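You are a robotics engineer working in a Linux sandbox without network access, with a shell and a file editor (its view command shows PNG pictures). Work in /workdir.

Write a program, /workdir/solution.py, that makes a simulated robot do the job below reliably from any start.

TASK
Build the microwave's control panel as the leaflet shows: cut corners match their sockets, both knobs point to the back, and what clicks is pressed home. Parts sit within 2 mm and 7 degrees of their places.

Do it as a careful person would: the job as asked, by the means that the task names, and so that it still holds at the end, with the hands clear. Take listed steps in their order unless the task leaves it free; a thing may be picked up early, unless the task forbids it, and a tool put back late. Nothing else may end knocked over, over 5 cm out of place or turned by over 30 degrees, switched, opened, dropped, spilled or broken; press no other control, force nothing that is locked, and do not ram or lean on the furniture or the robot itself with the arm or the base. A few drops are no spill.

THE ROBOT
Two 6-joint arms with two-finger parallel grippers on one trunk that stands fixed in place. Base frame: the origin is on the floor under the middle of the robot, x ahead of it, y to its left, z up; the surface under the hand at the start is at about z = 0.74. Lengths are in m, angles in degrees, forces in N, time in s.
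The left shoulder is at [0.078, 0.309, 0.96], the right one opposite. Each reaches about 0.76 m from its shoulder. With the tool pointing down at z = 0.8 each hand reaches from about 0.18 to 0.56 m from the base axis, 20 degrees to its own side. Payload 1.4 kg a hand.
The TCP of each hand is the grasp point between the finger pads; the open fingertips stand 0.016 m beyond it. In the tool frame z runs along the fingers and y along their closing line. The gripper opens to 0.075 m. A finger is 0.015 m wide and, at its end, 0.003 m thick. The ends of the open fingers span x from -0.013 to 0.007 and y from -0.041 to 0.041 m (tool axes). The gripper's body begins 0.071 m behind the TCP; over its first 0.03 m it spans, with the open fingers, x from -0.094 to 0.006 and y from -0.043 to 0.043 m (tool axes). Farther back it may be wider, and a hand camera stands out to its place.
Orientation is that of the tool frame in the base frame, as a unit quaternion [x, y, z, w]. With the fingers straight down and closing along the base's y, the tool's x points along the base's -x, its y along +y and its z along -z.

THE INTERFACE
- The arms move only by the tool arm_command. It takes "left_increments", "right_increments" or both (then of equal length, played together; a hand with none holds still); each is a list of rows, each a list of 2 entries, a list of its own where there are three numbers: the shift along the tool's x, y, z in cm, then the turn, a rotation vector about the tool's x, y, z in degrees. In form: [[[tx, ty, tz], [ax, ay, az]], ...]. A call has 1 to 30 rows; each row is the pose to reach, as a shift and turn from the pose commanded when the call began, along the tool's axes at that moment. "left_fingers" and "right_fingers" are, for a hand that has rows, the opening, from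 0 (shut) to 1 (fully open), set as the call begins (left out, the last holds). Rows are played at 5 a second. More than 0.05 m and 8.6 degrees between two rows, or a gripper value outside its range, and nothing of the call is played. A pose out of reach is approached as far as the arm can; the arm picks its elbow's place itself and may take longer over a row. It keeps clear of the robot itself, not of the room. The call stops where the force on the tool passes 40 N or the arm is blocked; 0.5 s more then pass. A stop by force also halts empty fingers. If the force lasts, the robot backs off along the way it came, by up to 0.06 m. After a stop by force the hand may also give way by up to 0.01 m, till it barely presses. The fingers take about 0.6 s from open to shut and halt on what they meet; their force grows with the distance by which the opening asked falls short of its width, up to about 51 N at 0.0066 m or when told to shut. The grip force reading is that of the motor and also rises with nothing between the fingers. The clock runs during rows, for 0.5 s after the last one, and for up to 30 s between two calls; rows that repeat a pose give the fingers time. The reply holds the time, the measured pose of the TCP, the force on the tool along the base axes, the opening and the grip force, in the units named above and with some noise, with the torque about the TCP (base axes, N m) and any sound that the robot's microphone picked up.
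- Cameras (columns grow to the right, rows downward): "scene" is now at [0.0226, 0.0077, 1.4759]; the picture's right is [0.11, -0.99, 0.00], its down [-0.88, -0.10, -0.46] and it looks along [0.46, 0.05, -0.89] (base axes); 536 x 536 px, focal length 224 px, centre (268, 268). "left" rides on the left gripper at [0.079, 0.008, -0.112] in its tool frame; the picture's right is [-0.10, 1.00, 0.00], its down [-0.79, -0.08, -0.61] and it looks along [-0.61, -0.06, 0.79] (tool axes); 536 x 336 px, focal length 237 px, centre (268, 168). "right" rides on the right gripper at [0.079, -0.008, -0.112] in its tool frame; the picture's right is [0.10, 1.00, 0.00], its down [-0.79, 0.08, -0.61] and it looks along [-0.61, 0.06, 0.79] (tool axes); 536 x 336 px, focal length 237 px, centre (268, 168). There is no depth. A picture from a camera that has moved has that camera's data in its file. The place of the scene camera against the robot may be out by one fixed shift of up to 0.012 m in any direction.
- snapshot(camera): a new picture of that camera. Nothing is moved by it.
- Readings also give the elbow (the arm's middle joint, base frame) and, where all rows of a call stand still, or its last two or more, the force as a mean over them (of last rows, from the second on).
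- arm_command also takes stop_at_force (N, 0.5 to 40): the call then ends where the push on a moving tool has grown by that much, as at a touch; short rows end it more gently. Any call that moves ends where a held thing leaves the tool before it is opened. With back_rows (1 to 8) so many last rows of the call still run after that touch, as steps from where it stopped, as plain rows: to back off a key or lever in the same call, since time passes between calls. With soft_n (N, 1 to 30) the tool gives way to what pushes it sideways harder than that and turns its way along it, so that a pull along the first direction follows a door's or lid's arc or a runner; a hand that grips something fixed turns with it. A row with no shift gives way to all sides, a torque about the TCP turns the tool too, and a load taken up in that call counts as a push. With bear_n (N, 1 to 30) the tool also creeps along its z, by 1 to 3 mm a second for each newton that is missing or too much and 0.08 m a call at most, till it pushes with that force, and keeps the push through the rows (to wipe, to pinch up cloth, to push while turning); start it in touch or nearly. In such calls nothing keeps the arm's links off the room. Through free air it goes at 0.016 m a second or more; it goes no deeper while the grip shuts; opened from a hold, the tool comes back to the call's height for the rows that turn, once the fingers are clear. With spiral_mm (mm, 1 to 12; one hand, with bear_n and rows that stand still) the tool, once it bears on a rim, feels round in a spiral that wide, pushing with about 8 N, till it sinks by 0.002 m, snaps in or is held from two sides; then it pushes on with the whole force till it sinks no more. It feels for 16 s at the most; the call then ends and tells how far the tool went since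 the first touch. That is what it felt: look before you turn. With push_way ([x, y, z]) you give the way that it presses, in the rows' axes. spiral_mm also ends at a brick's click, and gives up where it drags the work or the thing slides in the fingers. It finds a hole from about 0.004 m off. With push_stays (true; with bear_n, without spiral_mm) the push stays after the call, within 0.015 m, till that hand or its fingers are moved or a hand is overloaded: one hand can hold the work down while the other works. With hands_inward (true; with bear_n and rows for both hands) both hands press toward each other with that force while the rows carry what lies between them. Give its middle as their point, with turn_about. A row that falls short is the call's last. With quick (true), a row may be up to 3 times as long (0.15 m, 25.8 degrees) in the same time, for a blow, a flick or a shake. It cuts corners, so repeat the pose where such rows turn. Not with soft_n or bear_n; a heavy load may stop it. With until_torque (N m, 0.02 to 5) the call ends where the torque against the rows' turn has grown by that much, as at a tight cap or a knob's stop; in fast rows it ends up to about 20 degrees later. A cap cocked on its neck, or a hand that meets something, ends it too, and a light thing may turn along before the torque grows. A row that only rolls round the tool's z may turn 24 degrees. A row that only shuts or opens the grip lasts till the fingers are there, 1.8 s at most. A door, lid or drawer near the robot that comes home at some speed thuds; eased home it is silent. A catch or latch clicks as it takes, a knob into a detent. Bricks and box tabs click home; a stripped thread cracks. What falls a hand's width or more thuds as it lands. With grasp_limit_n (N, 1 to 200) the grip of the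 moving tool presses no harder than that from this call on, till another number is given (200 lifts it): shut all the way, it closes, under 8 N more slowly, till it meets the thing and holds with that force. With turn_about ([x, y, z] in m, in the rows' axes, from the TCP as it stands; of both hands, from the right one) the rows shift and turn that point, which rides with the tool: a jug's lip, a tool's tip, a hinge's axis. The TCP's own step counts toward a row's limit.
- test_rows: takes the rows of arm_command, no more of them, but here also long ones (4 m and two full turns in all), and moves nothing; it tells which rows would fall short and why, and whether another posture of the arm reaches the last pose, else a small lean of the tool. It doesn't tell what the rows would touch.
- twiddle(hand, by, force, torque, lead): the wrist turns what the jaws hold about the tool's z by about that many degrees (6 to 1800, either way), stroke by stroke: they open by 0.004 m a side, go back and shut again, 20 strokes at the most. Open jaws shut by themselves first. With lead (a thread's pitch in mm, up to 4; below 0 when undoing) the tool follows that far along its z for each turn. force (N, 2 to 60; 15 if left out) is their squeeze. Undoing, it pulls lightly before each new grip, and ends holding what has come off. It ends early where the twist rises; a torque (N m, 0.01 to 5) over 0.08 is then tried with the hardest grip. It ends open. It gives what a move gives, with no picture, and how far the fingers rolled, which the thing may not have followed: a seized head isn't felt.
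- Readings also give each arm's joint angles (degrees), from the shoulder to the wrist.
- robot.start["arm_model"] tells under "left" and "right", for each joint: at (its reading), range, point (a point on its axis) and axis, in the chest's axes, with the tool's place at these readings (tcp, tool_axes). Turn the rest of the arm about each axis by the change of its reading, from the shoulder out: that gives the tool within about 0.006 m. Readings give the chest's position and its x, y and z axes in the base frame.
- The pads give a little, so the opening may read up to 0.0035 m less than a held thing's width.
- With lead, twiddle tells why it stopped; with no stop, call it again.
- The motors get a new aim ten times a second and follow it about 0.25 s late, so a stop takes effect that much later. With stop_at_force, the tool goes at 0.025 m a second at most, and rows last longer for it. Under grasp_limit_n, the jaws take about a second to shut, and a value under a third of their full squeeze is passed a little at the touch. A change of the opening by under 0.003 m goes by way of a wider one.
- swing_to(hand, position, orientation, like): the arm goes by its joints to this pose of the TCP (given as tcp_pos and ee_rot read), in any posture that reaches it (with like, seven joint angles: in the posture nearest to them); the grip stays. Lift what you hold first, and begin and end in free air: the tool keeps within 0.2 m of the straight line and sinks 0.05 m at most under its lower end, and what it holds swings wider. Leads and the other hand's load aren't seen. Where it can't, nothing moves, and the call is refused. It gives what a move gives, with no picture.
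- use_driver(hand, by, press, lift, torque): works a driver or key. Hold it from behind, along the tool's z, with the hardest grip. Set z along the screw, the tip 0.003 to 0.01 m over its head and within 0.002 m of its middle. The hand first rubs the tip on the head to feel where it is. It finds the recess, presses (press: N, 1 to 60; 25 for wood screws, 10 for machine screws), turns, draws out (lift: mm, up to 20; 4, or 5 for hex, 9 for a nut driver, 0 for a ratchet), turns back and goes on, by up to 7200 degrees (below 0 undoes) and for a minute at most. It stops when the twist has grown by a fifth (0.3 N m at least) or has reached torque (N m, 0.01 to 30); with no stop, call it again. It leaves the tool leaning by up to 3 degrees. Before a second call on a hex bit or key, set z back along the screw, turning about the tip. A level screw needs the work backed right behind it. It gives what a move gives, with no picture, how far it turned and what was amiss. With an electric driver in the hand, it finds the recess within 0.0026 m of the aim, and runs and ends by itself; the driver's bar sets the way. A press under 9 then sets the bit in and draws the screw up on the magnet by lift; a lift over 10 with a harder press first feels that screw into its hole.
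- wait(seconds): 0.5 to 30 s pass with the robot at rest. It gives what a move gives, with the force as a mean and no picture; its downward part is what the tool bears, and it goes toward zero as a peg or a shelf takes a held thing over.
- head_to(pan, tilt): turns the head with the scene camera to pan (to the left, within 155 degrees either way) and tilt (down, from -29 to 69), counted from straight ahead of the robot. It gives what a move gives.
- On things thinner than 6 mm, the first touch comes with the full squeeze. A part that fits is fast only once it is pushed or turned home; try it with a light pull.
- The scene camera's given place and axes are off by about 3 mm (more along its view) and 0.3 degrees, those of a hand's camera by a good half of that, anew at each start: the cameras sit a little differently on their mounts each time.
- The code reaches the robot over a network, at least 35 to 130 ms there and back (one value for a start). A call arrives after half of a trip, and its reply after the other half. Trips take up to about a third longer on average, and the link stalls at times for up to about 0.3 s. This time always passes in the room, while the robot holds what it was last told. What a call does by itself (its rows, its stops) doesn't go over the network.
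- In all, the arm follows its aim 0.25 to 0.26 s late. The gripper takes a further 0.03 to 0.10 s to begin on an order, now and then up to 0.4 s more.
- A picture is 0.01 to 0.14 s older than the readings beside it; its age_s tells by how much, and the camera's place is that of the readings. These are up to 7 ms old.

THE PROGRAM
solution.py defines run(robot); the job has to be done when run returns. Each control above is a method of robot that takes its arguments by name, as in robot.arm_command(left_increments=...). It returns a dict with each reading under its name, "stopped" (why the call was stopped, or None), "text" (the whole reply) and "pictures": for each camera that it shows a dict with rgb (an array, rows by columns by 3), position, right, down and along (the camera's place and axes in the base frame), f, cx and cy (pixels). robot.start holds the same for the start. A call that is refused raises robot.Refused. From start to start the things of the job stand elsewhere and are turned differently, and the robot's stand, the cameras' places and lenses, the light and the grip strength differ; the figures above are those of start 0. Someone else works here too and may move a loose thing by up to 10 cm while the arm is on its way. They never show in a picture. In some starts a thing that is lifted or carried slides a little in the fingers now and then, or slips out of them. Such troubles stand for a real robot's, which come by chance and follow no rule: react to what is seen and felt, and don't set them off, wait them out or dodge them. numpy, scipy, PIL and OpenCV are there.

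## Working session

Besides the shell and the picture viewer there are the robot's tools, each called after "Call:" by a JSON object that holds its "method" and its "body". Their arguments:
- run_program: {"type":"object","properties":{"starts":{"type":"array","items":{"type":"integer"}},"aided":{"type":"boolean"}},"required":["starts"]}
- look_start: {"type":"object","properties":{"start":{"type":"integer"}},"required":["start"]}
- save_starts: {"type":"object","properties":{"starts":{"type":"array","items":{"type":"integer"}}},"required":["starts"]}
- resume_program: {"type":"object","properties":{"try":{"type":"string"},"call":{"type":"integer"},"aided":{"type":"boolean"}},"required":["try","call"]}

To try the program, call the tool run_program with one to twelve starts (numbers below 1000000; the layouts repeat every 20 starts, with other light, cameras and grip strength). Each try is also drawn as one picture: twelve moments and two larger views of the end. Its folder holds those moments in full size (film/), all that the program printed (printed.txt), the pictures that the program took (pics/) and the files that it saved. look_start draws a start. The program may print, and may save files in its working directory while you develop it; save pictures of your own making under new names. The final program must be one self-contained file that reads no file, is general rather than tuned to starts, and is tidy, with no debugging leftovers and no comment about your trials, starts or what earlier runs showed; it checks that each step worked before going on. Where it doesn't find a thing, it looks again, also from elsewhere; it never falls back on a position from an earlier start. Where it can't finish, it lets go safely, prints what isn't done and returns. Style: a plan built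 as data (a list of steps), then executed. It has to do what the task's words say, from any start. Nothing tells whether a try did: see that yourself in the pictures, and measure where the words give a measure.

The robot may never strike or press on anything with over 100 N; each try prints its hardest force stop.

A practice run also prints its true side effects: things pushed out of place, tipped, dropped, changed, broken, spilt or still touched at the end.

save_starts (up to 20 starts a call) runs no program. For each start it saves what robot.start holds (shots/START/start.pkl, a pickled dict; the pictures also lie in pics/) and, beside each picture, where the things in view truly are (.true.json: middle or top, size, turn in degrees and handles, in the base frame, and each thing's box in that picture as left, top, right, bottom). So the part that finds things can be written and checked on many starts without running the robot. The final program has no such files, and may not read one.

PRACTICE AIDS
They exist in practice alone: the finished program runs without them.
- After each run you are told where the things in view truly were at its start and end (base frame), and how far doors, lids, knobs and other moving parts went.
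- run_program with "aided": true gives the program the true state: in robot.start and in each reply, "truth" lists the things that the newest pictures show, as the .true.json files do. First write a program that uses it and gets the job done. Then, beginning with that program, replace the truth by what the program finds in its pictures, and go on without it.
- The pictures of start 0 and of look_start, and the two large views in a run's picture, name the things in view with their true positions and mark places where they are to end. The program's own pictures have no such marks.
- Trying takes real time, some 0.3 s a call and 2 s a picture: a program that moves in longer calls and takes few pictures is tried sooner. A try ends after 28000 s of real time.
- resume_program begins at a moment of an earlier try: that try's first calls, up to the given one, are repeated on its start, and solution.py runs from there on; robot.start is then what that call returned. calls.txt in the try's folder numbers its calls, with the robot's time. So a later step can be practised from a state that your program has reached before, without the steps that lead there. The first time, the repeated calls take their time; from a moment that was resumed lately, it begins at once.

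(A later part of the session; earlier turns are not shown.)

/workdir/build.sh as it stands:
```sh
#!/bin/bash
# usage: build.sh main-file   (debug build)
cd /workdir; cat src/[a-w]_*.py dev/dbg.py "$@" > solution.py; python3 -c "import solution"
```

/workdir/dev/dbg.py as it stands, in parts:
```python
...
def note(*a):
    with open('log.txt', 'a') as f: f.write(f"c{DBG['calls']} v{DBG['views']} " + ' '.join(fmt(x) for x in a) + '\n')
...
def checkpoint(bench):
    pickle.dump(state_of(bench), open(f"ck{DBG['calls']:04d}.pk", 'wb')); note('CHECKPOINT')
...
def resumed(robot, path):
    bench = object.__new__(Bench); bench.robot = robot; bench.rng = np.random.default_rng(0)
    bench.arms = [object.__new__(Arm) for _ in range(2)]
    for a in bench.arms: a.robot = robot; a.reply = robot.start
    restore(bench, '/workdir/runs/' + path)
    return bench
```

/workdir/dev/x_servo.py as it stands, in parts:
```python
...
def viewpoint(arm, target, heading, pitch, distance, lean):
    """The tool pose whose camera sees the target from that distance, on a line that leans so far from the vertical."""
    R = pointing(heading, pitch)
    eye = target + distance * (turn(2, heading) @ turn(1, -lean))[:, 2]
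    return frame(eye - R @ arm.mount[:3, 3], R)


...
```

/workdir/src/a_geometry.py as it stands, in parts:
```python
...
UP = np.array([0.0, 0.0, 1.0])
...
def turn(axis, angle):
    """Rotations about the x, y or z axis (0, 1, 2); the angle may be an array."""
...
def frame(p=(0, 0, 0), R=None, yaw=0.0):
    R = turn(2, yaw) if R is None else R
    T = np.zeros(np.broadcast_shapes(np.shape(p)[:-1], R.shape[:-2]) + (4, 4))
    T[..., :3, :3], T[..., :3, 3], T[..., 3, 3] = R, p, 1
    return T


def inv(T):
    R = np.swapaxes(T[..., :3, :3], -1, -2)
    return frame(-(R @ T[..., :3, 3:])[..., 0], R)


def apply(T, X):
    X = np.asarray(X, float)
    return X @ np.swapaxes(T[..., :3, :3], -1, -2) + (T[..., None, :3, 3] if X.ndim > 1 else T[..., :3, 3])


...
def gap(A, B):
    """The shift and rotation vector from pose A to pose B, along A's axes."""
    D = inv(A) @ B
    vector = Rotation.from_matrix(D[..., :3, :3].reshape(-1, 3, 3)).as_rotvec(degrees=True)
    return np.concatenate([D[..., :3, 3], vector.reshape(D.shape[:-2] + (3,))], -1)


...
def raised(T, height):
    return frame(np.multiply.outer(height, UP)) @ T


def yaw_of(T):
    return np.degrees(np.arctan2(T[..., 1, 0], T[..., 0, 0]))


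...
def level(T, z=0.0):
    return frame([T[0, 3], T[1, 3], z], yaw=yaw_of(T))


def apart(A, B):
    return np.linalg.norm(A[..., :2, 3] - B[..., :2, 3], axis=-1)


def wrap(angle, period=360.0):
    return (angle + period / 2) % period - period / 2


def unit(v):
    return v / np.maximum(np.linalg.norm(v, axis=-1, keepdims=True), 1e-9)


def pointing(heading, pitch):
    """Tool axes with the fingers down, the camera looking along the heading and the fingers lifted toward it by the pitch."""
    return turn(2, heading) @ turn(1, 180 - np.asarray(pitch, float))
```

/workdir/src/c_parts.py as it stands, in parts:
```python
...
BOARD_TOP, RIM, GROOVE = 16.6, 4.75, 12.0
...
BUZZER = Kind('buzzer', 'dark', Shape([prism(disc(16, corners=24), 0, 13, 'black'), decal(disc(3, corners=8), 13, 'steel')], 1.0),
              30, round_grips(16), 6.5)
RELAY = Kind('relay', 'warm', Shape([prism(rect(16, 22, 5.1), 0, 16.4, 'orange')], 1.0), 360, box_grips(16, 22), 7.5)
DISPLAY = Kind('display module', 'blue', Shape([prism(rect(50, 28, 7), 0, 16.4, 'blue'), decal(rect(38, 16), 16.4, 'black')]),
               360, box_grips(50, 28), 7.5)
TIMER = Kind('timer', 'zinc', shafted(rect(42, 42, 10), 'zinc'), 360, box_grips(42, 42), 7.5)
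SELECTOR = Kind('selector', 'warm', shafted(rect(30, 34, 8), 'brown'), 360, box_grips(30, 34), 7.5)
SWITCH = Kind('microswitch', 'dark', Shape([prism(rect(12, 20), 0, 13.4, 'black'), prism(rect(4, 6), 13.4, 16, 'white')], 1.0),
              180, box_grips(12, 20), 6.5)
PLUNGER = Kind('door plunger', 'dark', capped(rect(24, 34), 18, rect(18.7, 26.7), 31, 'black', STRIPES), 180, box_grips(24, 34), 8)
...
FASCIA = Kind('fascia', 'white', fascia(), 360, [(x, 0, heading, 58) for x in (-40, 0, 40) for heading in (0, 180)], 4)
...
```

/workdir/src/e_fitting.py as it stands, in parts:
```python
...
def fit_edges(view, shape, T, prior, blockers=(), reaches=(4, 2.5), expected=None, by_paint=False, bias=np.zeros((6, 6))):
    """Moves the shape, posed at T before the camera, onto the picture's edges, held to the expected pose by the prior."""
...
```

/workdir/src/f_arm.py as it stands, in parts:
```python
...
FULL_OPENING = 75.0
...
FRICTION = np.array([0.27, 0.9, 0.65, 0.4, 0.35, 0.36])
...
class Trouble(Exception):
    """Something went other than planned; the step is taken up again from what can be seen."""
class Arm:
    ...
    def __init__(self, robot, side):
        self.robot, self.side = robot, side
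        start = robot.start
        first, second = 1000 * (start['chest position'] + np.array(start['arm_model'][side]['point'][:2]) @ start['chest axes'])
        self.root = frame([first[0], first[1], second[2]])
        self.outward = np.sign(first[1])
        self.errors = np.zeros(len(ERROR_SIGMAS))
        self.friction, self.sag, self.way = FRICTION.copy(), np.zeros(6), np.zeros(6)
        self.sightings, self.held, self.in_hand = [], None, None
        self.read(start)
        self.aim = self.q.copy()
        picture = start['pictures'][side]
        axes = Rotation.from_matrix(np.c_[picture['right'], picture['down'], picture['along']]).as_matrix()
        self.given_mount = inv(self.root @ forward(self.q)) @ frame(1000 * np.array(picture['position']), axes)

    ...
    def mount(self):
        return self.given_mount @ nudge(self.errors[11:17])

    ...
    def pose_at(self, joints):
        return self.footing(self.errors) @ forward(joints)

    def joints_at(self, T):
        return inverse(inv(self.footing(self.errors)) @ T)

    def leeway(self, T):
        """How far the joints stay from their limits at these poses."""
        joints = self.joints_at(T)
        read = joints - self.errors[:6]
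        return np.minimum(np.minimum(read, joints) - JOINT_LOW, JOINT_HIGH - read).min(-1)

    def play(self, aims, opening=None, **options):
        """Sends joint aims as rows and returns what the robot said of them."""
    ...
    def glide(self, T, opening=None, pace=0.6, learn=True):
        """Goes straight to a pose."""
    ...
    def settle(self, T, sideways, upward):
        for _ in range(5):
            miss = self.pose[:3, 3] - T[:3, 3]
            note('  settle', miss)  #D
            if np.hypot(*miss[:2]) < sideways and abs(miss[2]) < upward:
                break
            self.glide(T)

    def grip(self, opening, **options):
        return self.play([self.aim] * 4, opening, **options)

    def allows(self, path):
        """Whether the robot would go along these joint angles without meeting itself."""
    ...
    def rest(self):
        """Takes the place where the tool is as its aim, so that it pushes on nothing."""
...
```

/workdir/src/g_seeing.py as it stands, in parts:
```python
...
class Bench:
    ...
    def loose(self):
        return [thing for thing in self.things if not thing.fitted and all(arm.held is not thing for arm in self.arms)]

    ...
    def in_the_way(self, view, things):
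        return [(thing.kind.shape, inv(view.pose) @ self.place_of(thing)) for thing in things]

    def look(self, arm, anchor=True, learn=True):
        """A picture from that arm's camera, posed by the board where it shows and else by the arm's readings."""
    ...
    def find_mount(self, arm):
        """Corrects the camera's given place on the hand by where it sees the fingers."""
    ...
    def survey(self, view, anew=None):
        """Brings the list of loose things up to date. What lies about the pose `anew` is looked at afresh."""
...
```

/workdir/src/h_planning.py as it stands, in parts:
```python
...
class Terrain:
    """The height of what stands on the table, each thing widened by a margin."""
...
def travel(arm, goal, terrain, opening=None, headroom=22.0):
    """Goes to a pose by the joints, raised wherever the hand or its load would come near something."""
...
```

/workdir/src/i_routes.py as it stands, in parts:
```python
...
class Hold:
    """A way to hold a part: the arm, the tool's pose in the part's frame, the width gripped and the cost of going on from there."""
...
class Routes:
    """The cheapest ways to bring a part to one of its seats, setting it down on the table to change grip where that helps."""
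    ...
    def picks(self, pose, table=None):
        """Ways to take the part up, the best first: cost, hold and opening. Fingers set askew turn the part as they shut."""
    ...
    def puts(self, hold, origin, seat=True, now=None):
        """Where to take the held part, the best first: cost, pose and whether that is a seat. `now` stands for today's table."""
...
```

```bash
cd /workdir; cat > src/j_handling.py <<'E'
# ---------------------------------------------------------------- looking about

CALIBRATION_VIEWS = ((0, -10, 15, 230, 33), (30, -45, 10, 200, 30), (60, 25, 22, 190, 40), (80, 0, 0, 200, 22), (10, -15, 38, 180, 58),
                     (-10, -85, 22, 180, 45), (70, 0, 5, 290, 42), (90, 50, 20, 170, 42))
SURVEY_VIEWS = ((0, 10, 85, 80, 0, 0), (55, 5, 95, 70, 0, 0), (30, 25, 75, 65, 0, 0), (0, 30, 70, 60, 0, 0), (-30, 15, 85, 70, 0, 0),
                (-55, 0, 100, 75, 0, 0), (-50, 0, 100, 75, 0, -60))


def placed(things):
    return [(thing.kind.shape, thing.pose) for thing in things]


def terrain_of(bench, without=None):
    held = [arm.held for arm in bench.arms]
    return Terrain(bench.board, placed(thing for thing in bench.things if thing is not without and thing not in held))


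def park(bench, arm):
    home = np.array([48 * arm.outward, 0, 100, 65, 0, 0.0])
    if np.abs(arm.joints - home).max() > 6:
        travel(arm, arm.pose_at(home), terrain_of(bench), headroom=50)


def make_way(bench, arm):
    for other in bench.arms:
        if other is not arm:
            park(bench, other)


def viewpoint(arm, target, heading, pitch, distance, lean):
    """The tool pose whose camera sees the target from that distance, on a line that leans so far from the vertical."""
    R = pointing(heading, pitch)
    eye = target + distance * (turn(2, heading) @ turn(1, -lean))[:, 2]
    return frame(eye - R @ arm.mount[:3, 3], R)


def take_bearings(bench):
    """Finds the board and calibrates both arms on it."""
    for arm in bench.arms:
        bench.find_mount(arm)
        park(bench, arm)
    for arm in bench.arms:
        s = arm.outward
        for y, heading in ((30, -10), (-60, -25), (120, 0)):
            if bench.board is None:
                travel(arm, viewpoint(arm, np.array([520, s * y, 0]), s * heading, 15, 290, 32), terrain_of(bench))
                bench.look(arm)
        for y, heading, pitch, distance, lean in CALIBRATION_VIEWS:
            target = apply(bench.board, [-s * y, 0, 0])
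            for more in range(0, 30, 5):
                T = viewpoint(arm, target, s * heading, pitch + more, distance, min(lean + more, 60))
                if arm.leeway(T) > 8:
                    travel(arm, T, terrain_of(bench), headroom=70)
                    bench.look(arm)
                    break
        park(bench, arm)
    bench.board_sigmas = (0.01, 0.01, 0.001)


def look_around(bench):
    for arm in bench.arms:
        make_way(bench, arm)
        for joints in SURVEY_VIEWS:
            travel(arm, arm.pose_at(np.array(joints) * [arm.outward, 1, 1, 1, -arm.outward, -arm.outward]), terrain_of(bench), headroom=70)
            bench.survey(bench.look(arm))


# ---------------------------------------------------------------- taking up and setting down

HOVER = 45.0


def spread(*sigmas):
    return np.diag(np.array(sigmas, float) ** 2)


def along_sight(eye, pose, sigma):
    """The covariance of a shift of the pose along the line of sight."""
    ray = np.r_[unit(apply(inv(pose), eye)), 0, 0, 0]
    return sigma ** 2 * np.outer(ray, ray)


def refine(view, camera, kind, pose, doubt, blockers=(), reaches=(4, 2.5)):
    """Updates a part's pose and its covariance from a picture taken at that camera pose. Also gives the fit's support."""
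    T = inv(camera) @ pose
    size_bias = along_sight(camera[:3, 3], pose, 0.4 * T[2, 3] ** 2 / (view.focus * kind.size[:2].mean()))
    prior = np.linalg.inv(doubt)
    fit = fit_edges(view, kind.shape, T, prior, blockers, reaches, bias=size_bias + spread(0.05, 0.05, 0.05, 0.3, 0.3, 0.1))
    return camera @ fit.pose, np.linalg.inv(prior + fit.information), fit.support


def nearest_turn(kind, pose, like):
    """The same placing of a symmetric part, turned to be closest to another."""
    angle = yaw_of(like) - yaw_of(pose)
    return pose @ frame(yaw=angle - wrap(angle, kind.period))


def reachable(arm, T, height):
    path = np.vstack([np.linspace(arm.joints, arm.joints_at(raised(T, height + 60)), 5)[1:], arm.joints_at(raised(T, np.array([height, 0])))])
    return arm.allows(path)


def pick(bench, thing, choices):
    """Takes a part up in the first of these ways that the robot allows, and returns the hold as it turned out."""
    kind = thing.kind
    for cost, hold, opening in choices[:12]:
        if reachable(hold.arm, thing.pose @ hold.tool, HOVER):
            break
    else:
        raise Trouble(f'no hand can take the {kind.name}')
    arm = hold.arm
    note('PICK', kind.name, thing.pose[:2, 3], yaw_of(thing.pose), arm.side, 'cost', cost, 'width', hold.width, 'opening', opening, 'pitch', np.degrees(np.arcsin(-hold.tool[2, 0])), 'heading', yaw_of(thing.pose @ hold.tool) - 180)  #D
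    make_way(bench, arm)
    travel(arm, raised(thing.pose @ hold.tool, HOVER), terrain_of(bench), opening)
    view = bench.look(arm)
    bench.survey(view, thing.pose)
    seen = min((other for other in bench.loose() if other.kind is kind), key=lambda other: apart(other.pose, thing.pose), default=thing)
    pose = nearest_turn(kind, seen.pose, thing.pose)
    if seen is thing:
        if thing in bench.things:
            bench.things.remove(thing)
        raise Trouble(f'the {kind.name} is not where it was')
    if apart(pose, thing.pose) > 15 or abs(wrap(yaw_of(pose) - yaw_of(thing.pose))) > 12:
        raise Trouble(f'the {kind.name} has moved')
    seen.pose = pose
    doubt = along_sight(view.pose[:3, 3], pose, 1.2 if view.anchored else 4) + spread(0.5, 0.5, 0.3, 0.6, 0.6, 2)
    pose = view.to_arm @ pose
    blockers = [other for other in bench.things if other is not seen and apart(other.pose, pose) < 120]

    def follow_up(motion):
        view = bench.look(arm, anchor=False)
        new, new_doubt, support = refine(view, view.pose, kind, pose, doubt + motion, bench.in_the_way(view, blockers))
        note('  track', gap(pose, new), support, 'z', new[2, 3], 'sd', np.sqrt(np.diag(new_doubt)), 'tool', gap(new @ hold.tool, arm.pose))  #D
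        if support < 0.4:
            raise Trouble(f'lost sight of the {kind.name}')
        return new, new_doubt

    arm.glide(raised(level(pose, pose[2, 3]) @ hold.tool, 14))
    pose, doubt = follow_up(spread(0.5, 0.5, 0.3, 0.1, 0.1, 0.3))
    for _ in range(3):
        arm.settle(level(pose, pose[2, 3]) @ hold.tool, 1.8, 1.1)
        pose, doubt = follow_up(spread(0.4, 0.4, 0.25, 0.1, 0.1, 0.3))
        miss = arm.pose[:3, 3] - (pose @ hold.tool)[:3, 3]
        if np.hypot(*miss[:2]) < 2.5 and abs(miss[2]) < 1.5:
            break
    arm.grip(0)
    note('  gripped', arm.opening, arm.reply[f'{arm.side}_grasp_force'])  #D
    if arm.opening < min(hold.width, *kind.size[:2]) - 5:
        raise Trouble(f'the fingers missed the {kind.name}')
    pose = squeezed(kind, pose, arm.pose)
    pose, doubt = follow_up(spread(1.5, 1.5, 0.2, 0.5, 0.5, 5))
    arm.held, arm.in_hand, arm.hand_doubt = seen, inv(arm.pose) @ pose, doubt
    arm.glide(raised(arm.pose, 28))
    check_hold(bench, arm, bench.look(arm, anchor=False))
    return Hold(arm, inv(arm.in_hand), hold.width)


def squeezed(kind, pose, tool):
    """Where shutting fingers leave a part: midway between them and, unless it is round, square to them."""
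    if kind is not FASCIA:
        pose = frame(-tool[:3, 1] * apply(inv(tool), pose[:3, 3] + [0, 0, kind.tip])[1] * [1, 1, 0]) @ pose
    return pose if len(kind.grips) > 6 else pose @ frame(yaw=wrap(yaw_of(tool @ frame(yaw=90)) - yaw_of(pose), 90))


def check_hold(bench, arm, view):
    """Measures anew how the part sits in the hand."""
    kind = arm.held.kind
    if arm.opening < 3:
        raise Trouble(f'the {kind.name} slipped out')
    new, doubt, support = refine(view, arm.mount, kind, arm.in_hand, arm.hand_doubt + spread(0.25, 0.25, 0.25, 0.7, 0.7, 0.5))
    note('  in hand', gap(arm.in_hand, new), support, 'sd', np.sqrt(np.diag(doubt)), 'opening', arm.opening)  #D
    if support < 0.35:
        raise Trouble(f'the {kind.name} has shifted in the fingers')
    arm.in_hand, arm.hand_doubt = new, doubt


def let_go(bench, arm, pose, opening):
    """Opens the fingers and rises straight up, leaving the part at that pose."""
    thing, arm.held = arm.held, None
    thing.pose = pose
    arm.grip(opening)
    arm.glide(raised(arm.pose, 35), learn=False)
    return thing


def put(bench, hold, spot):
    arm = hold.arm
    note('PUT', spot[:2, 3], yaw_of(spot))  #D
    travel(arm, raised(spot, 25) @ inv(arm.in_hand), terrain_of(bench))
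    view = bench.look(arm)
    check_hold(bench, arm, view)
    arm.glide(view.to_arm @ raised(spot, -3) @ inv(arm.in_hand), learn=False)
    note('  down', gap(view.to_arm @ spot, arm.pose @ arm.in_hand))  #D
    let_go(bench, arm, level(inv(view.to_arm) @ arm.pose @ arm.in_hand), min(hold.width + 14, FULL_OPENING)).distance = 1000


E
cat > dev/x_seat.py <<'E'
@dataclass
class Step:
    kind: Kind
    x: float
    foot: float
    entry: float


PLAN = [Step(BUZZER, 50, 0, RIM), Step(RELAY, -74, 0, RIM), Step(DISPLAY, -114, 0, RIM), Step(TIMER, 14, 0, RIM), Step(SELECTOR, -44, 0, RIM),
        Step(SWITCH, 74, 0, RIM), Step(SWITCH, 98, 0, RIM), Step(PLUNGER, 126, 0, RIM)]


def seat(bench, hold, step, goal):
    arm = hold.arm
    rise = step.entry - step.foot
    note('SEAT', yaw_of(goal), 'pitch', np.degrees(np.arcsin(-hold.tool[2, 0])), 'heading', yaw_of(goal @ hold.tool) - 180, 'leeway', arm.leeway(goal @ hold.tool))
    travel(arm, raised(goal, rise + 18) @ inv(arm.in_hand), terrain_of(bench))
    def measure(learn=False):
        view = bench.look(arm, learn=learn)
        check_hold(bench, arm, view)
        miss = gap(goal, view.pose @ inv(arm.mount) @ arm.in_hand)
        note('  MISS', view.anchored, miss)
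        return view, miss
    view, miss = measure(True)
    for height in (8, 3, 3, 3):
        arm.glide(view.to_arm @ raised(goal, rise + height) @ inv(arm.in_hand))
        view, miss = measure()
        if height == 3 and np.hypot(*miss[:2]) < 1.0: break
    checkpoint(bench)
    arm.glide(view.to_arm @ raised(goal, rise - 2) @ inv(arm.in_hand), learn=False)
    view, miss = measure()
    p = arm.pose
    way = (arm.pose[:3, :3].T @ -UP).tolist()
    text = arm.play([arm.aim] * 3, bear_n=14, spiral_mm=3, push_way=way)
    note('  spiral', arm.pose[:3, 3] - p[:3, 3], [l for l in text.split('\n') if not l.startswith(('left_', 'right_', 'chest', 'head'))], np.array(arm.reply[f'{arm.side}_ft_force']))
    p = arm.pose
    arm.rest()
    note('  rest', arm.pose[:3, 3] - p[:3, 3])
    view, miss = measure()
    thing = let_go(bench, arm, goal, hold.width + 3)
    thing.fitted = True
    view = bench.look(arm, learn=False)
    new, _, support = refine(view, view.pose, step.kind, goal, spread(1, 1, 2, 2, 2, 2), bench.in_the_way(view, [t for t in bench.things if t.fitted and t is not thing]))
    note('  AFTER', gap(goal, new), support)


def fit(bench, step):
    kind = step.kind
    seats = bench.board @ frame([step.x, 0, step.foot], yaw=np.arange(0, 360, kind.period))
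    for attempt in range(5):
        thing = max((t for t in bench.loose() if t.kind is kind), key=lambda t: t.score)
        routes = Routes(bench, kind, seats, placed(t for t in bench.things if t is not thing))
        hold = pick(bench, thing, routes.picks(thing.pose))
        for cost, pose, is_seat in routes.puts(hold, thing.pose):
            if reachable(hold.arm, pose @ hold.tool, 25):
                break
        if is_seat:
            return seat(bench, hold, step, pose)
        put(bench, hold, pose)


def run(robot):
    bench = resumed(robot, '009_start0/ck0070.pk')
    for arm in bench.arms: arm.friction = FRICTION.copy()
    bench.things = [t for t in bench.things if t.score > 0.42]
    for step in PLAN[:3]:
        fit(bench, step)
        checkpoint(bench)
E
sed -i "s/        self.sightings, self.held, self.in_hand = \[\], None, None/        self.sightings, self.held, self.in_hand, self.hand_doubt = [], None, None, None/" src/f_arm.py
./build.sh dev/x_seat.py
```

```text
(no output)
```

Call:
{"method": "resume_program", "body": {"try": "009_start0", "call": 70, "aided": true}}

```text
start 0: the program crashed; ended at 237 s after 70 calls; force stops 0; side effects: cp relay is still touched; picture: runs/016_start0/film.png
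truly, at the start (base frame, m): power selector middle [0.571, 0.163, 0.758], turned -176.0 degrees; clockwork timer middle [0.347, 0.347, 0.758], turned -66.0 degrees; stop keycap middle [0.683, 0.011, 0.751], turned 75.0 degrees; start keycap middle [0.553, -0.163, 0.751], turned 163.0 degrees; door plunger middle [0.375, -0.255, 0.756], turned -137.0 degrees; display module middle [0.496, 0.216, 0.749], turned -107.0 degrees; relay middle [0.37, 0.099, 0.748], turned -9.0 degrees; buzzer middle [0.342, 0.18, 0.747], turned -49.0 degrees; line fuse middle [0.502, 0.342, 0.755], turned -62.0 degrees; microswitch middle [0.383, -0.164, 0.748], turned -18.0 degrees; fascia middle [0.618, -0.048, 0.748], turned -90.0 degrees; display bezel middle [0.754, -0.238, 0.746], turned -159.0 degrees; small knob middle [0.278, -0.018, 0.749], turned -98.0 degrees; large knob middle [0.547, -0.353, 0.749], turned -42.0 degrees; grooved block middle [0.502, 0.342, 0.747], turned -62.0 degrees
truly, at the end (base frame, m): power selector middle [0.571, 0.163, 0.758], turned -176.0 degrees; stop keycap middle [0.683, 0.011, 0.751], turned 75.0 degrees; start keycap middle [0.553, -0.163, 0.751], turned 163.0 degrees; door plunger middle [0.375, -0.255, 0.756], turned -137.0 degrees; display module middle [0.496, 0.216, 0.749], turned -107.0 degrees; relay middle [0.505, 0.054, 0.765], turned -90.0 degrees; buzzer middle [0.505, -0.07, 0.763], turned -140.0 degrees; microswitch middle [0.49, -0.234, 0.748], turned 51.0 degrees; fascia middle [0.618, -0.048, 0.748], turned -90.0 degrees; display bezel middle [0.754, -0.238, 0.746], turned -159.0 degrees; small knob middle [0.278, -0.018, 0.749], turned -98.0 degrees; large knob middle [0.547, -0.353, 0.749], turned -42.0 degrees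; leaflet middle [0.829, 0.028, 0.873], turned -86.0 degrees
Traceback (most recent call last):
  File "solution.py", line 1480, in run
    fit(bench, step)
    ~~~^^^^^^^^^^^^^
  File "solution.py", line 1471, in fit
    return seat(bench, hold, step, pose)
  File "solution.py", line 1447, in seat
    text = arm.play([arm.aim] * 3, bear_n=14, spiral_mm=3, push_way=way)
  File "solution.py", line 584, in play
    raise Trouble(f"the {self.side} arm was stopped: {reply['stopped'] or 'out of reach'}")
<run_path>.Trouble: the left arm was stopped: stopped in row 3 (left hand): it sank and bears again, or is held from two sides; the commanded pose is now the measured one
```

```bash
cd /workdir; cut -c1-500 runs/016_start0/log.txt | grep -v " saw "
```

```text
c71 v31 PICK buzzer [348.76 176.93] -2.59 right cost 0.02 width 16 opening 36.00 pitch 23.00 heading -272.59
c78 v33   track [-0.46 -0.04 -0.28 -0.58 0.02 0.07] 0.86 z -0.35 sd [0.16 1.66 1.42 0.55 0.53 1.98] tool [-1.68 0.39 -11.64 -0.21 -0.05 0.52]
c78 v33   settle [-0.43 -2.62 11.47]
c79 v33   settle [-1.24 -1.90 -2.83]
c80 v33   settle [-0.20 -1.43 -2.82]
c81 v33   settle [0.66 0.17 2.44]
c82 v33   settle [0.67 -0.35 -1.14]
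c84 v34   track [0.09 -0.64 0.95 -0.27 -0.05 0.20] 0.86 z 0.61 sd [0.15 1.33 0.99 0.51 0.48 1.95] tool [1.05 -0.44 2.12 0.14 -0.75 0.15]
c84 v34   settle [0.43 0.19 -2.27]
c85 v34   settle [-0.76 -0.72 -1.63]
c86 v34   settle [-0.88 -1.36 -1.81]
c87 v34   settle [-0.81 -1.80 -1.63]
c88 v34   settle [-0.70 0.09 -0.29]
c89 v35   track [0.11 0.22 0.61 -0.21 -0.09 -0.25] 0.86 z 1.21 sd [0.14 1.17 0.86 0.48 0.45 1.92] tool [0.94 0.74 0.71 -0.38 -1.17 -0.40]
c90 v35   gripped 13.90 50.90
c91 v36   track [0.13 -0.24 0.20 -0.21 0.05 -0.40] 0.85 z 1.42 sd [0.19 1.11 0.79 0.61 0.61 4.95] tool [1.20 -0.02 0.87 -0.50 -1.21 -0.80]
c93 v37   in hand [0.01 -0.16 0.11 -0.32 0.09 -0.25] 0.85 sd [0.18 1.02 0.73 0.75 0.77 4.66] opening 13.90
c94 v37 SEAT -91.18 pitch 24.53 heading -0.03 leeway 56.61
c97 v37 anchor right 10 0 0.79 1989 [-0.46 0.29 -0.70 -0.08 -0.38 -0.06]
c97 v38   in hand [-0.00 0.27 -0.17 -0.12 0.17 0.03] 0.82 sd [0.18 0.96 0.68 0.80 0.84 4.44] opening 13.90
c97 v38   MISS True [-2.57 1.28 26.24 0.53 0.72 -0.04]
c99 v38 anchor right 11 0 0.79 1910 [-0.38 0.27 -0.47 0.08 -0.43 -0.06]
c99 v39   in hand [0.02 -0.10 -0.09 -0.45 0.03 0.24] 0.83 sd [0.18 0.91 0.65 0.82 0.89 4.23] opening 13.90
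c99 v39   MISS True [-0.27 -0.25 13.10 -0.41 0.19 0.04]
c101 v39 anchor right 11 0 0.79 1873 [-0.50 -0.23 -0.40 0.22 -0.38 0.08]
c101 v40   in hand [-0.10 0.13 -0.04 -0.15 0.13 0.12] 0.83 sd [0.18 0.88 0.61 0.83 0.90 4.06] opening 13.90
c101 v40   MISS True [-0.43 0.94 7.98 -0.13 0.42 0.02]
c103 v40 anchor right 11 0 0.79 1867 [-0.11 0.04 -0.00 0.08 -0.28 -0.06]
c103 v41   in hand [0.08 0.11 -0.06 -0.05 -0.09 -0.13] 0.80 sd [0.17 0.85 0.59 0.84 0.90 3.92] opening 13.90
c103 v41   MISS True [0.33 0.17 7.38 -0.19 0.28 -0.11]
c103 v41 CHECKPOINT
c105 v41 anchor right 11 0 0.77 1817 [-0.57 -0.17 -0.27 0.13 -0.32 0.02]
c105 v42   in hand [0.05 -0.14 -0.04 -0.26 -0.21 -0.60] 0.83 sd [0.17 0.83 0.57 0.85 0.89 3.79] opening 13.90
c105 v42   MISS True [0.74 1.21 3.21 0.22 -0.15 -0.84]
c106 v42   spiral [1.29 -0.43 -5.53] [clock: 200.6 right joints allow a turn about the tool's z of: [90.0, -150.0] the right tool went since the first touch: [0.0, 0.0004, -0.0005]] [-5.80 -2.30 9.70]
c107 v42   rest [0.01 0.75 1.70]
c108 v42 anchor right 11 0 0.75 1792 [-0.14 0.43 -0.30 -0.01 -0.18 0.01]
c108 v43   in hand [0.05 0.43 -0.03 -0.49 -0.18 0.10] 0.73 sd [0.19 0.81 0.56 0.85 0.92 3.70] opening 13.90
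c108 v43   MISS True [-0.25 3.37 -0.49 1.99 -0.07 -0.74]
c111 v43 anchor right 11 0 0.79 1951 [0.61 0.82 -0.20 -0.03 -0.09 -0.06]
c111 v44   AFTER [-0.44 0.54 0.31 -2.15 0.30 0.31] 0.80
c111 v44 CHECKPOINT
c112 v44 PICK relay [375.27 96.08] -7.96 left cost 0.01 width 22 opening 42.00 pitch 16.00 heading -7.96
c117 v44 anchor left 11 0 0.79 1352 [-0.94 -0.09 0.39 0.02 -0.12 -0.01]
c119 v46   track [-0.25 -0.83 -0.86 0.20 -0.18 0.15] 0.87 z -1.03 sd [0.82 0.19 0.87 0.52 0.51 0.88] tool [0.83 0.54 -13.12 -0.06 1.08 -0.03]
c119 v46   settle [-4.32 1.28 12.37]
c120 v46   settle [-0.56 -0.15 -0.33]
c121 v47   track [0.40 0.55 -0.36 -0.04 0.05 0.07] 0.86 z -1.39 sd [0.78 0.18 0.77 0.48 0.45 0.70] tool [0.84 -0.73 -0.28 0.21 0.19 0.14]
c122 v47   gripped 21.10 50.60
c123 v48   track [0.56 0.20 -0.29 -0.03 0.37 0.34] 0.86 z -1.68 sd [0.76 0.26 0.72 0.65 0.54 1.33] tool [2.04 -0.07 0.09 0.36 0.05 0.25]
c125 v49   in hand [0.19 -0.05 -0.21 0.15 0.74 -0.04] 0.86 sd [0.71 0.24 0.68 0.83 0.62 1.11] opening 21.10
c126 v49 SEAT -91.18 pitch 16.69 heading -91.36 leeway 25.07
c129 v49 anchor left 12 0 0.62 983 [-0.73 -0.09 -0.06 -0.31 0.50 -0.01]
c129 v50   in hand [-0.13 0.05 -0.27 -0.33 0.20 0.37] 0.86 sd [0.69 0.23 0.64 0.89 0.64 1.03] opening 21.10
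c129 v50   MISS True [0.95 3.06 26.18 0.67 0.44 0.48]
c131 v50 anchor left 13 0 0.63 811 [-0.48 0.81 -0.12 -0.13 0.20 -0.20]
c131 v51   in hand [0.19 -0.11 0.07 -0.14 0.29 -0.18] 0.86 sd [0.67 0.23 0.62 0.93 0.65 1.02] opening 21.10
c131 v51   MISS True [-1.04 -0.73 10.67 -0.61 0.48 0.12]
c133 v51 anchor left 13 0 0.62 790 [-0.03 0.77 0.12 -0.06 0.12 -0.34]
c133 v52   in hand [0.14 0.04 -0.06 0.09 0.25 0.07] 0.87 sd [0.65 0.23 0.60 0.96 0.64 1.02] opening 21.10
c133 v52   MISS True [-1.96 -2.62 3.91 -0.53 0.60 -0.01]
c135 v52 anchor left 13 0 0.62 822 [0.14 0.25 0.07 -0.04 0.38 -0.16]
c135 v53   in hand [0.04 -0.02 -0.13 0.10 0.42 -0.15] 0.87 sd [0.64 0.23 0.58 0.97 0.64 1.03] opening 21.10
c135 v53   MISS True [1.79 3.17 10.18 0.80 0.28 -0.40]
c137 v53 anchor left 13 0 0.62 824 [-0.01 0.22 0.55 0.07 0.24 -0.26]
c137 v54   in hand [0.10 -0.12 -0.07 -0.07 0.25 -0.25] 0.86 sd [0.63 0.24 0.57 0.99 0.64 1.05] opening 21.10
c137 v54   MISS True [1.03 -0.45 7.08 0.02 0.13 -0.45]
c137 v54 CHECKPOINT
c139 v54 anchor left 13 0 0.60 738 [-0.65 0.64 -0.32 -0.00 0.02 -0.13]
c139 v55   in hand [-0.13 -0.13 -0.16 -0.18 0.35 -0.37] 0.85 sd [0.62 0.24 0.56 0.99 0.64 1.06] opening 21.10
c139 v55   MISS True [0.17 -0.38 3.39 -0.31 0.26 -0.44]
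c140 v55 TEXT [stopped in row 3 (left hand): it sank and bears again, or is held from two sides; the commanded pose is now the measured one]
```

```bash
cd /workdir && ls -la . src dev && wc -l src/*.py dev/*.py && cat build.sh
```

```text
.:
total 116
drwxr-xr-x  8 agent agent  4096 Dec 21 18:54 .
drwxr-xr-x 22 root  root   4096 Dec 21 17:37 ..
-rwxr-xr-x  1 agent agent   149 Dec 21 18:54 build.sh
drwxr-xr-x  2 agent agent  4096 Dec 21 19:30 dev
drwxr-xr-x  2 agent agent  4096 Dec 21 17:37 pics
drwxr-xr-x 21 agent agent  4096 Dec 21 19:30 runs
drwxr-xr-x 22 agent agent  4096 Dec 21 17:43 shots
-rw-r--r--  1 agent agent 73999 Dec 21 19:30 solution.py
drwxr-xr-x  2 agent agent  4096 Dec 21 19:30 src
drwxr-xr-x  3 agent agent  4096 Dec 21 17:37 start0

dev:
total 804
drwxr-xr-x 2 agent agent   4096 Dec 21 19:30 .
drwxr-xr-x 8 agent agent   4096 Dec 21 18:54 ..
-rw-r--r-- 1 agent agent   3058 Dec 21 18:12 am.py
-rw-r--r-- 1 agent agent   2076 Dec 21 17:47 arm0.py
-rw-r--r-- 1 agent agent 506028 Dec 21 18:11 ba.pkl
-rw-r--r-- 1 agent agent   3347 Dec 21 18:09 ba.py
-rw-r--r-- 1 agent agent   1197 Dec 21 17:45 base.py
-rw-r--r-- 1 agent agent   1382 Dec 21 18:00 bmodel.py
-rw-r--r-- 1 agent agent   1000 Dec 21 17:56 crop.py
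-rw-r--r-- 1 agent agent   3211 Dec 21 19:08 dbg.py
-rw-r--r-- 1 agent agent   1114 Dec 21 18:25 e1.py
-rw-r--r-- 1 agent agent  67524 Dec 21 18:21 fb18.pkl
-rw-r--r-- 1 agent agent  67410 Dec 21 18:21 fb7.pkl
-rw-r--r-- 1 agent agent  67410 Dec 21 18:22 fb9.pkl
-rw-r--r-- 1 agent agent  13702 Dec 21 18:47 fing.pkl
-rw-r--r-- 1 agent agent   3156 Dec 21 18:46 fing.py
-rw-r--r-- 1 agent agent   1589 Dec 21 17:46 kin.py
-rw-r--r-- 1 agent agent    833 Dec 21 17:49 mont.py
-rw-r--r-- 1 agent agent    708 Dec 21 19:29 plansim.py
-rw-r--r-- 1 agent agent   3368 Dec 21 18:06 pmodel.py
-rw-r--r-- 1 agent agent    532 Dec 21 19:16 ramp.py
-rw-r--r-- 1 agent agent   8938 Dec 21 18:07 vis.py
-rw-r--r-- 1 agent agent   2946 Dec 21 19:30 x_seat.py
-rw-r--r-- 1 agent agent   2266 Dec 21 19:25 x_servo.py
-rw-r--r-- 1 agent agent   2273 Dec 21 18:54 x_survey.py

src:
total 92
drwxr-xr-x 2 agent agent  4096 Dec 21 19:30 .
drwxr-xr-x 8 agent agent  4096 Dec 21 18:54 ..
-rw-r--r-- 1 agent agent  3075 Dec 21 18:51 a_geometry.py
-rw-r--r-- 1 agent agent  3924 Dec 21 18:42 b_shapes.py
-rw-r--r-- 1 agent agent  5932 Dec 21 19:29 c_parts.py
-rw-r--r-- 1 agent agent  2112 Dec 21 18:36 d_kinematics.py
-rw-r--r-- 1 agent agent  7989 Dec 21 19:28 e_fitting.py
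-rw-r--r-- 1 agent agent  9838 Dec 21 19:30 f_arm.py
-rw-r--r-- 1 agent agent 16128 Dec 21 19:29 g_seeing.py
-rw-r--r-- 1 agent agent  4550 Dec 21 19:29 h_planning.py
-rw-r--r-- 1 agent agent  5478 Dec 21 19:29 i_routes.py
-rw-r--r-- 1 agent agent  8816 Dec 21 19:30 j_handling.py
   102 src/a_geometry.py
    80 src/b_shapes.py
   121 src/c_parts.py
    40 src/d_kinematics.py
   152 src/e_fitting.py
   203 src/f_arm.py
   280 src/g_seeing.py
    87 src/h_planning.py
   105 src/i_routes.py
   196 src/j_handling.py
    37 dev/am.py
    40 dev/arm0.py
    59 dev/ba.py
    24 dev/base.py
    17 dev/bmodel.py
    18 dev/crop.py
    47 dev/dbg.py
    20 dev/e1.py
    49 dev/fing.py
    33 dev/kin.py
    14 dev/mont.py
    11 dev/plansim.py
    46 dev/pmodel.py
    10 dev/ramp.py
   174 dev/vis.py
    68 dev/x_seat.py
    45 dev/x_servo.py
    47 dev/x_survey.py
  2125 total
#!/bin/bash
# usage: build.sh main-file   (debug build)
cd /workdir; cat src/[a-w]_*.py dev/dbg.py "$@" > solution.py; python3 -c "import solution" 
```

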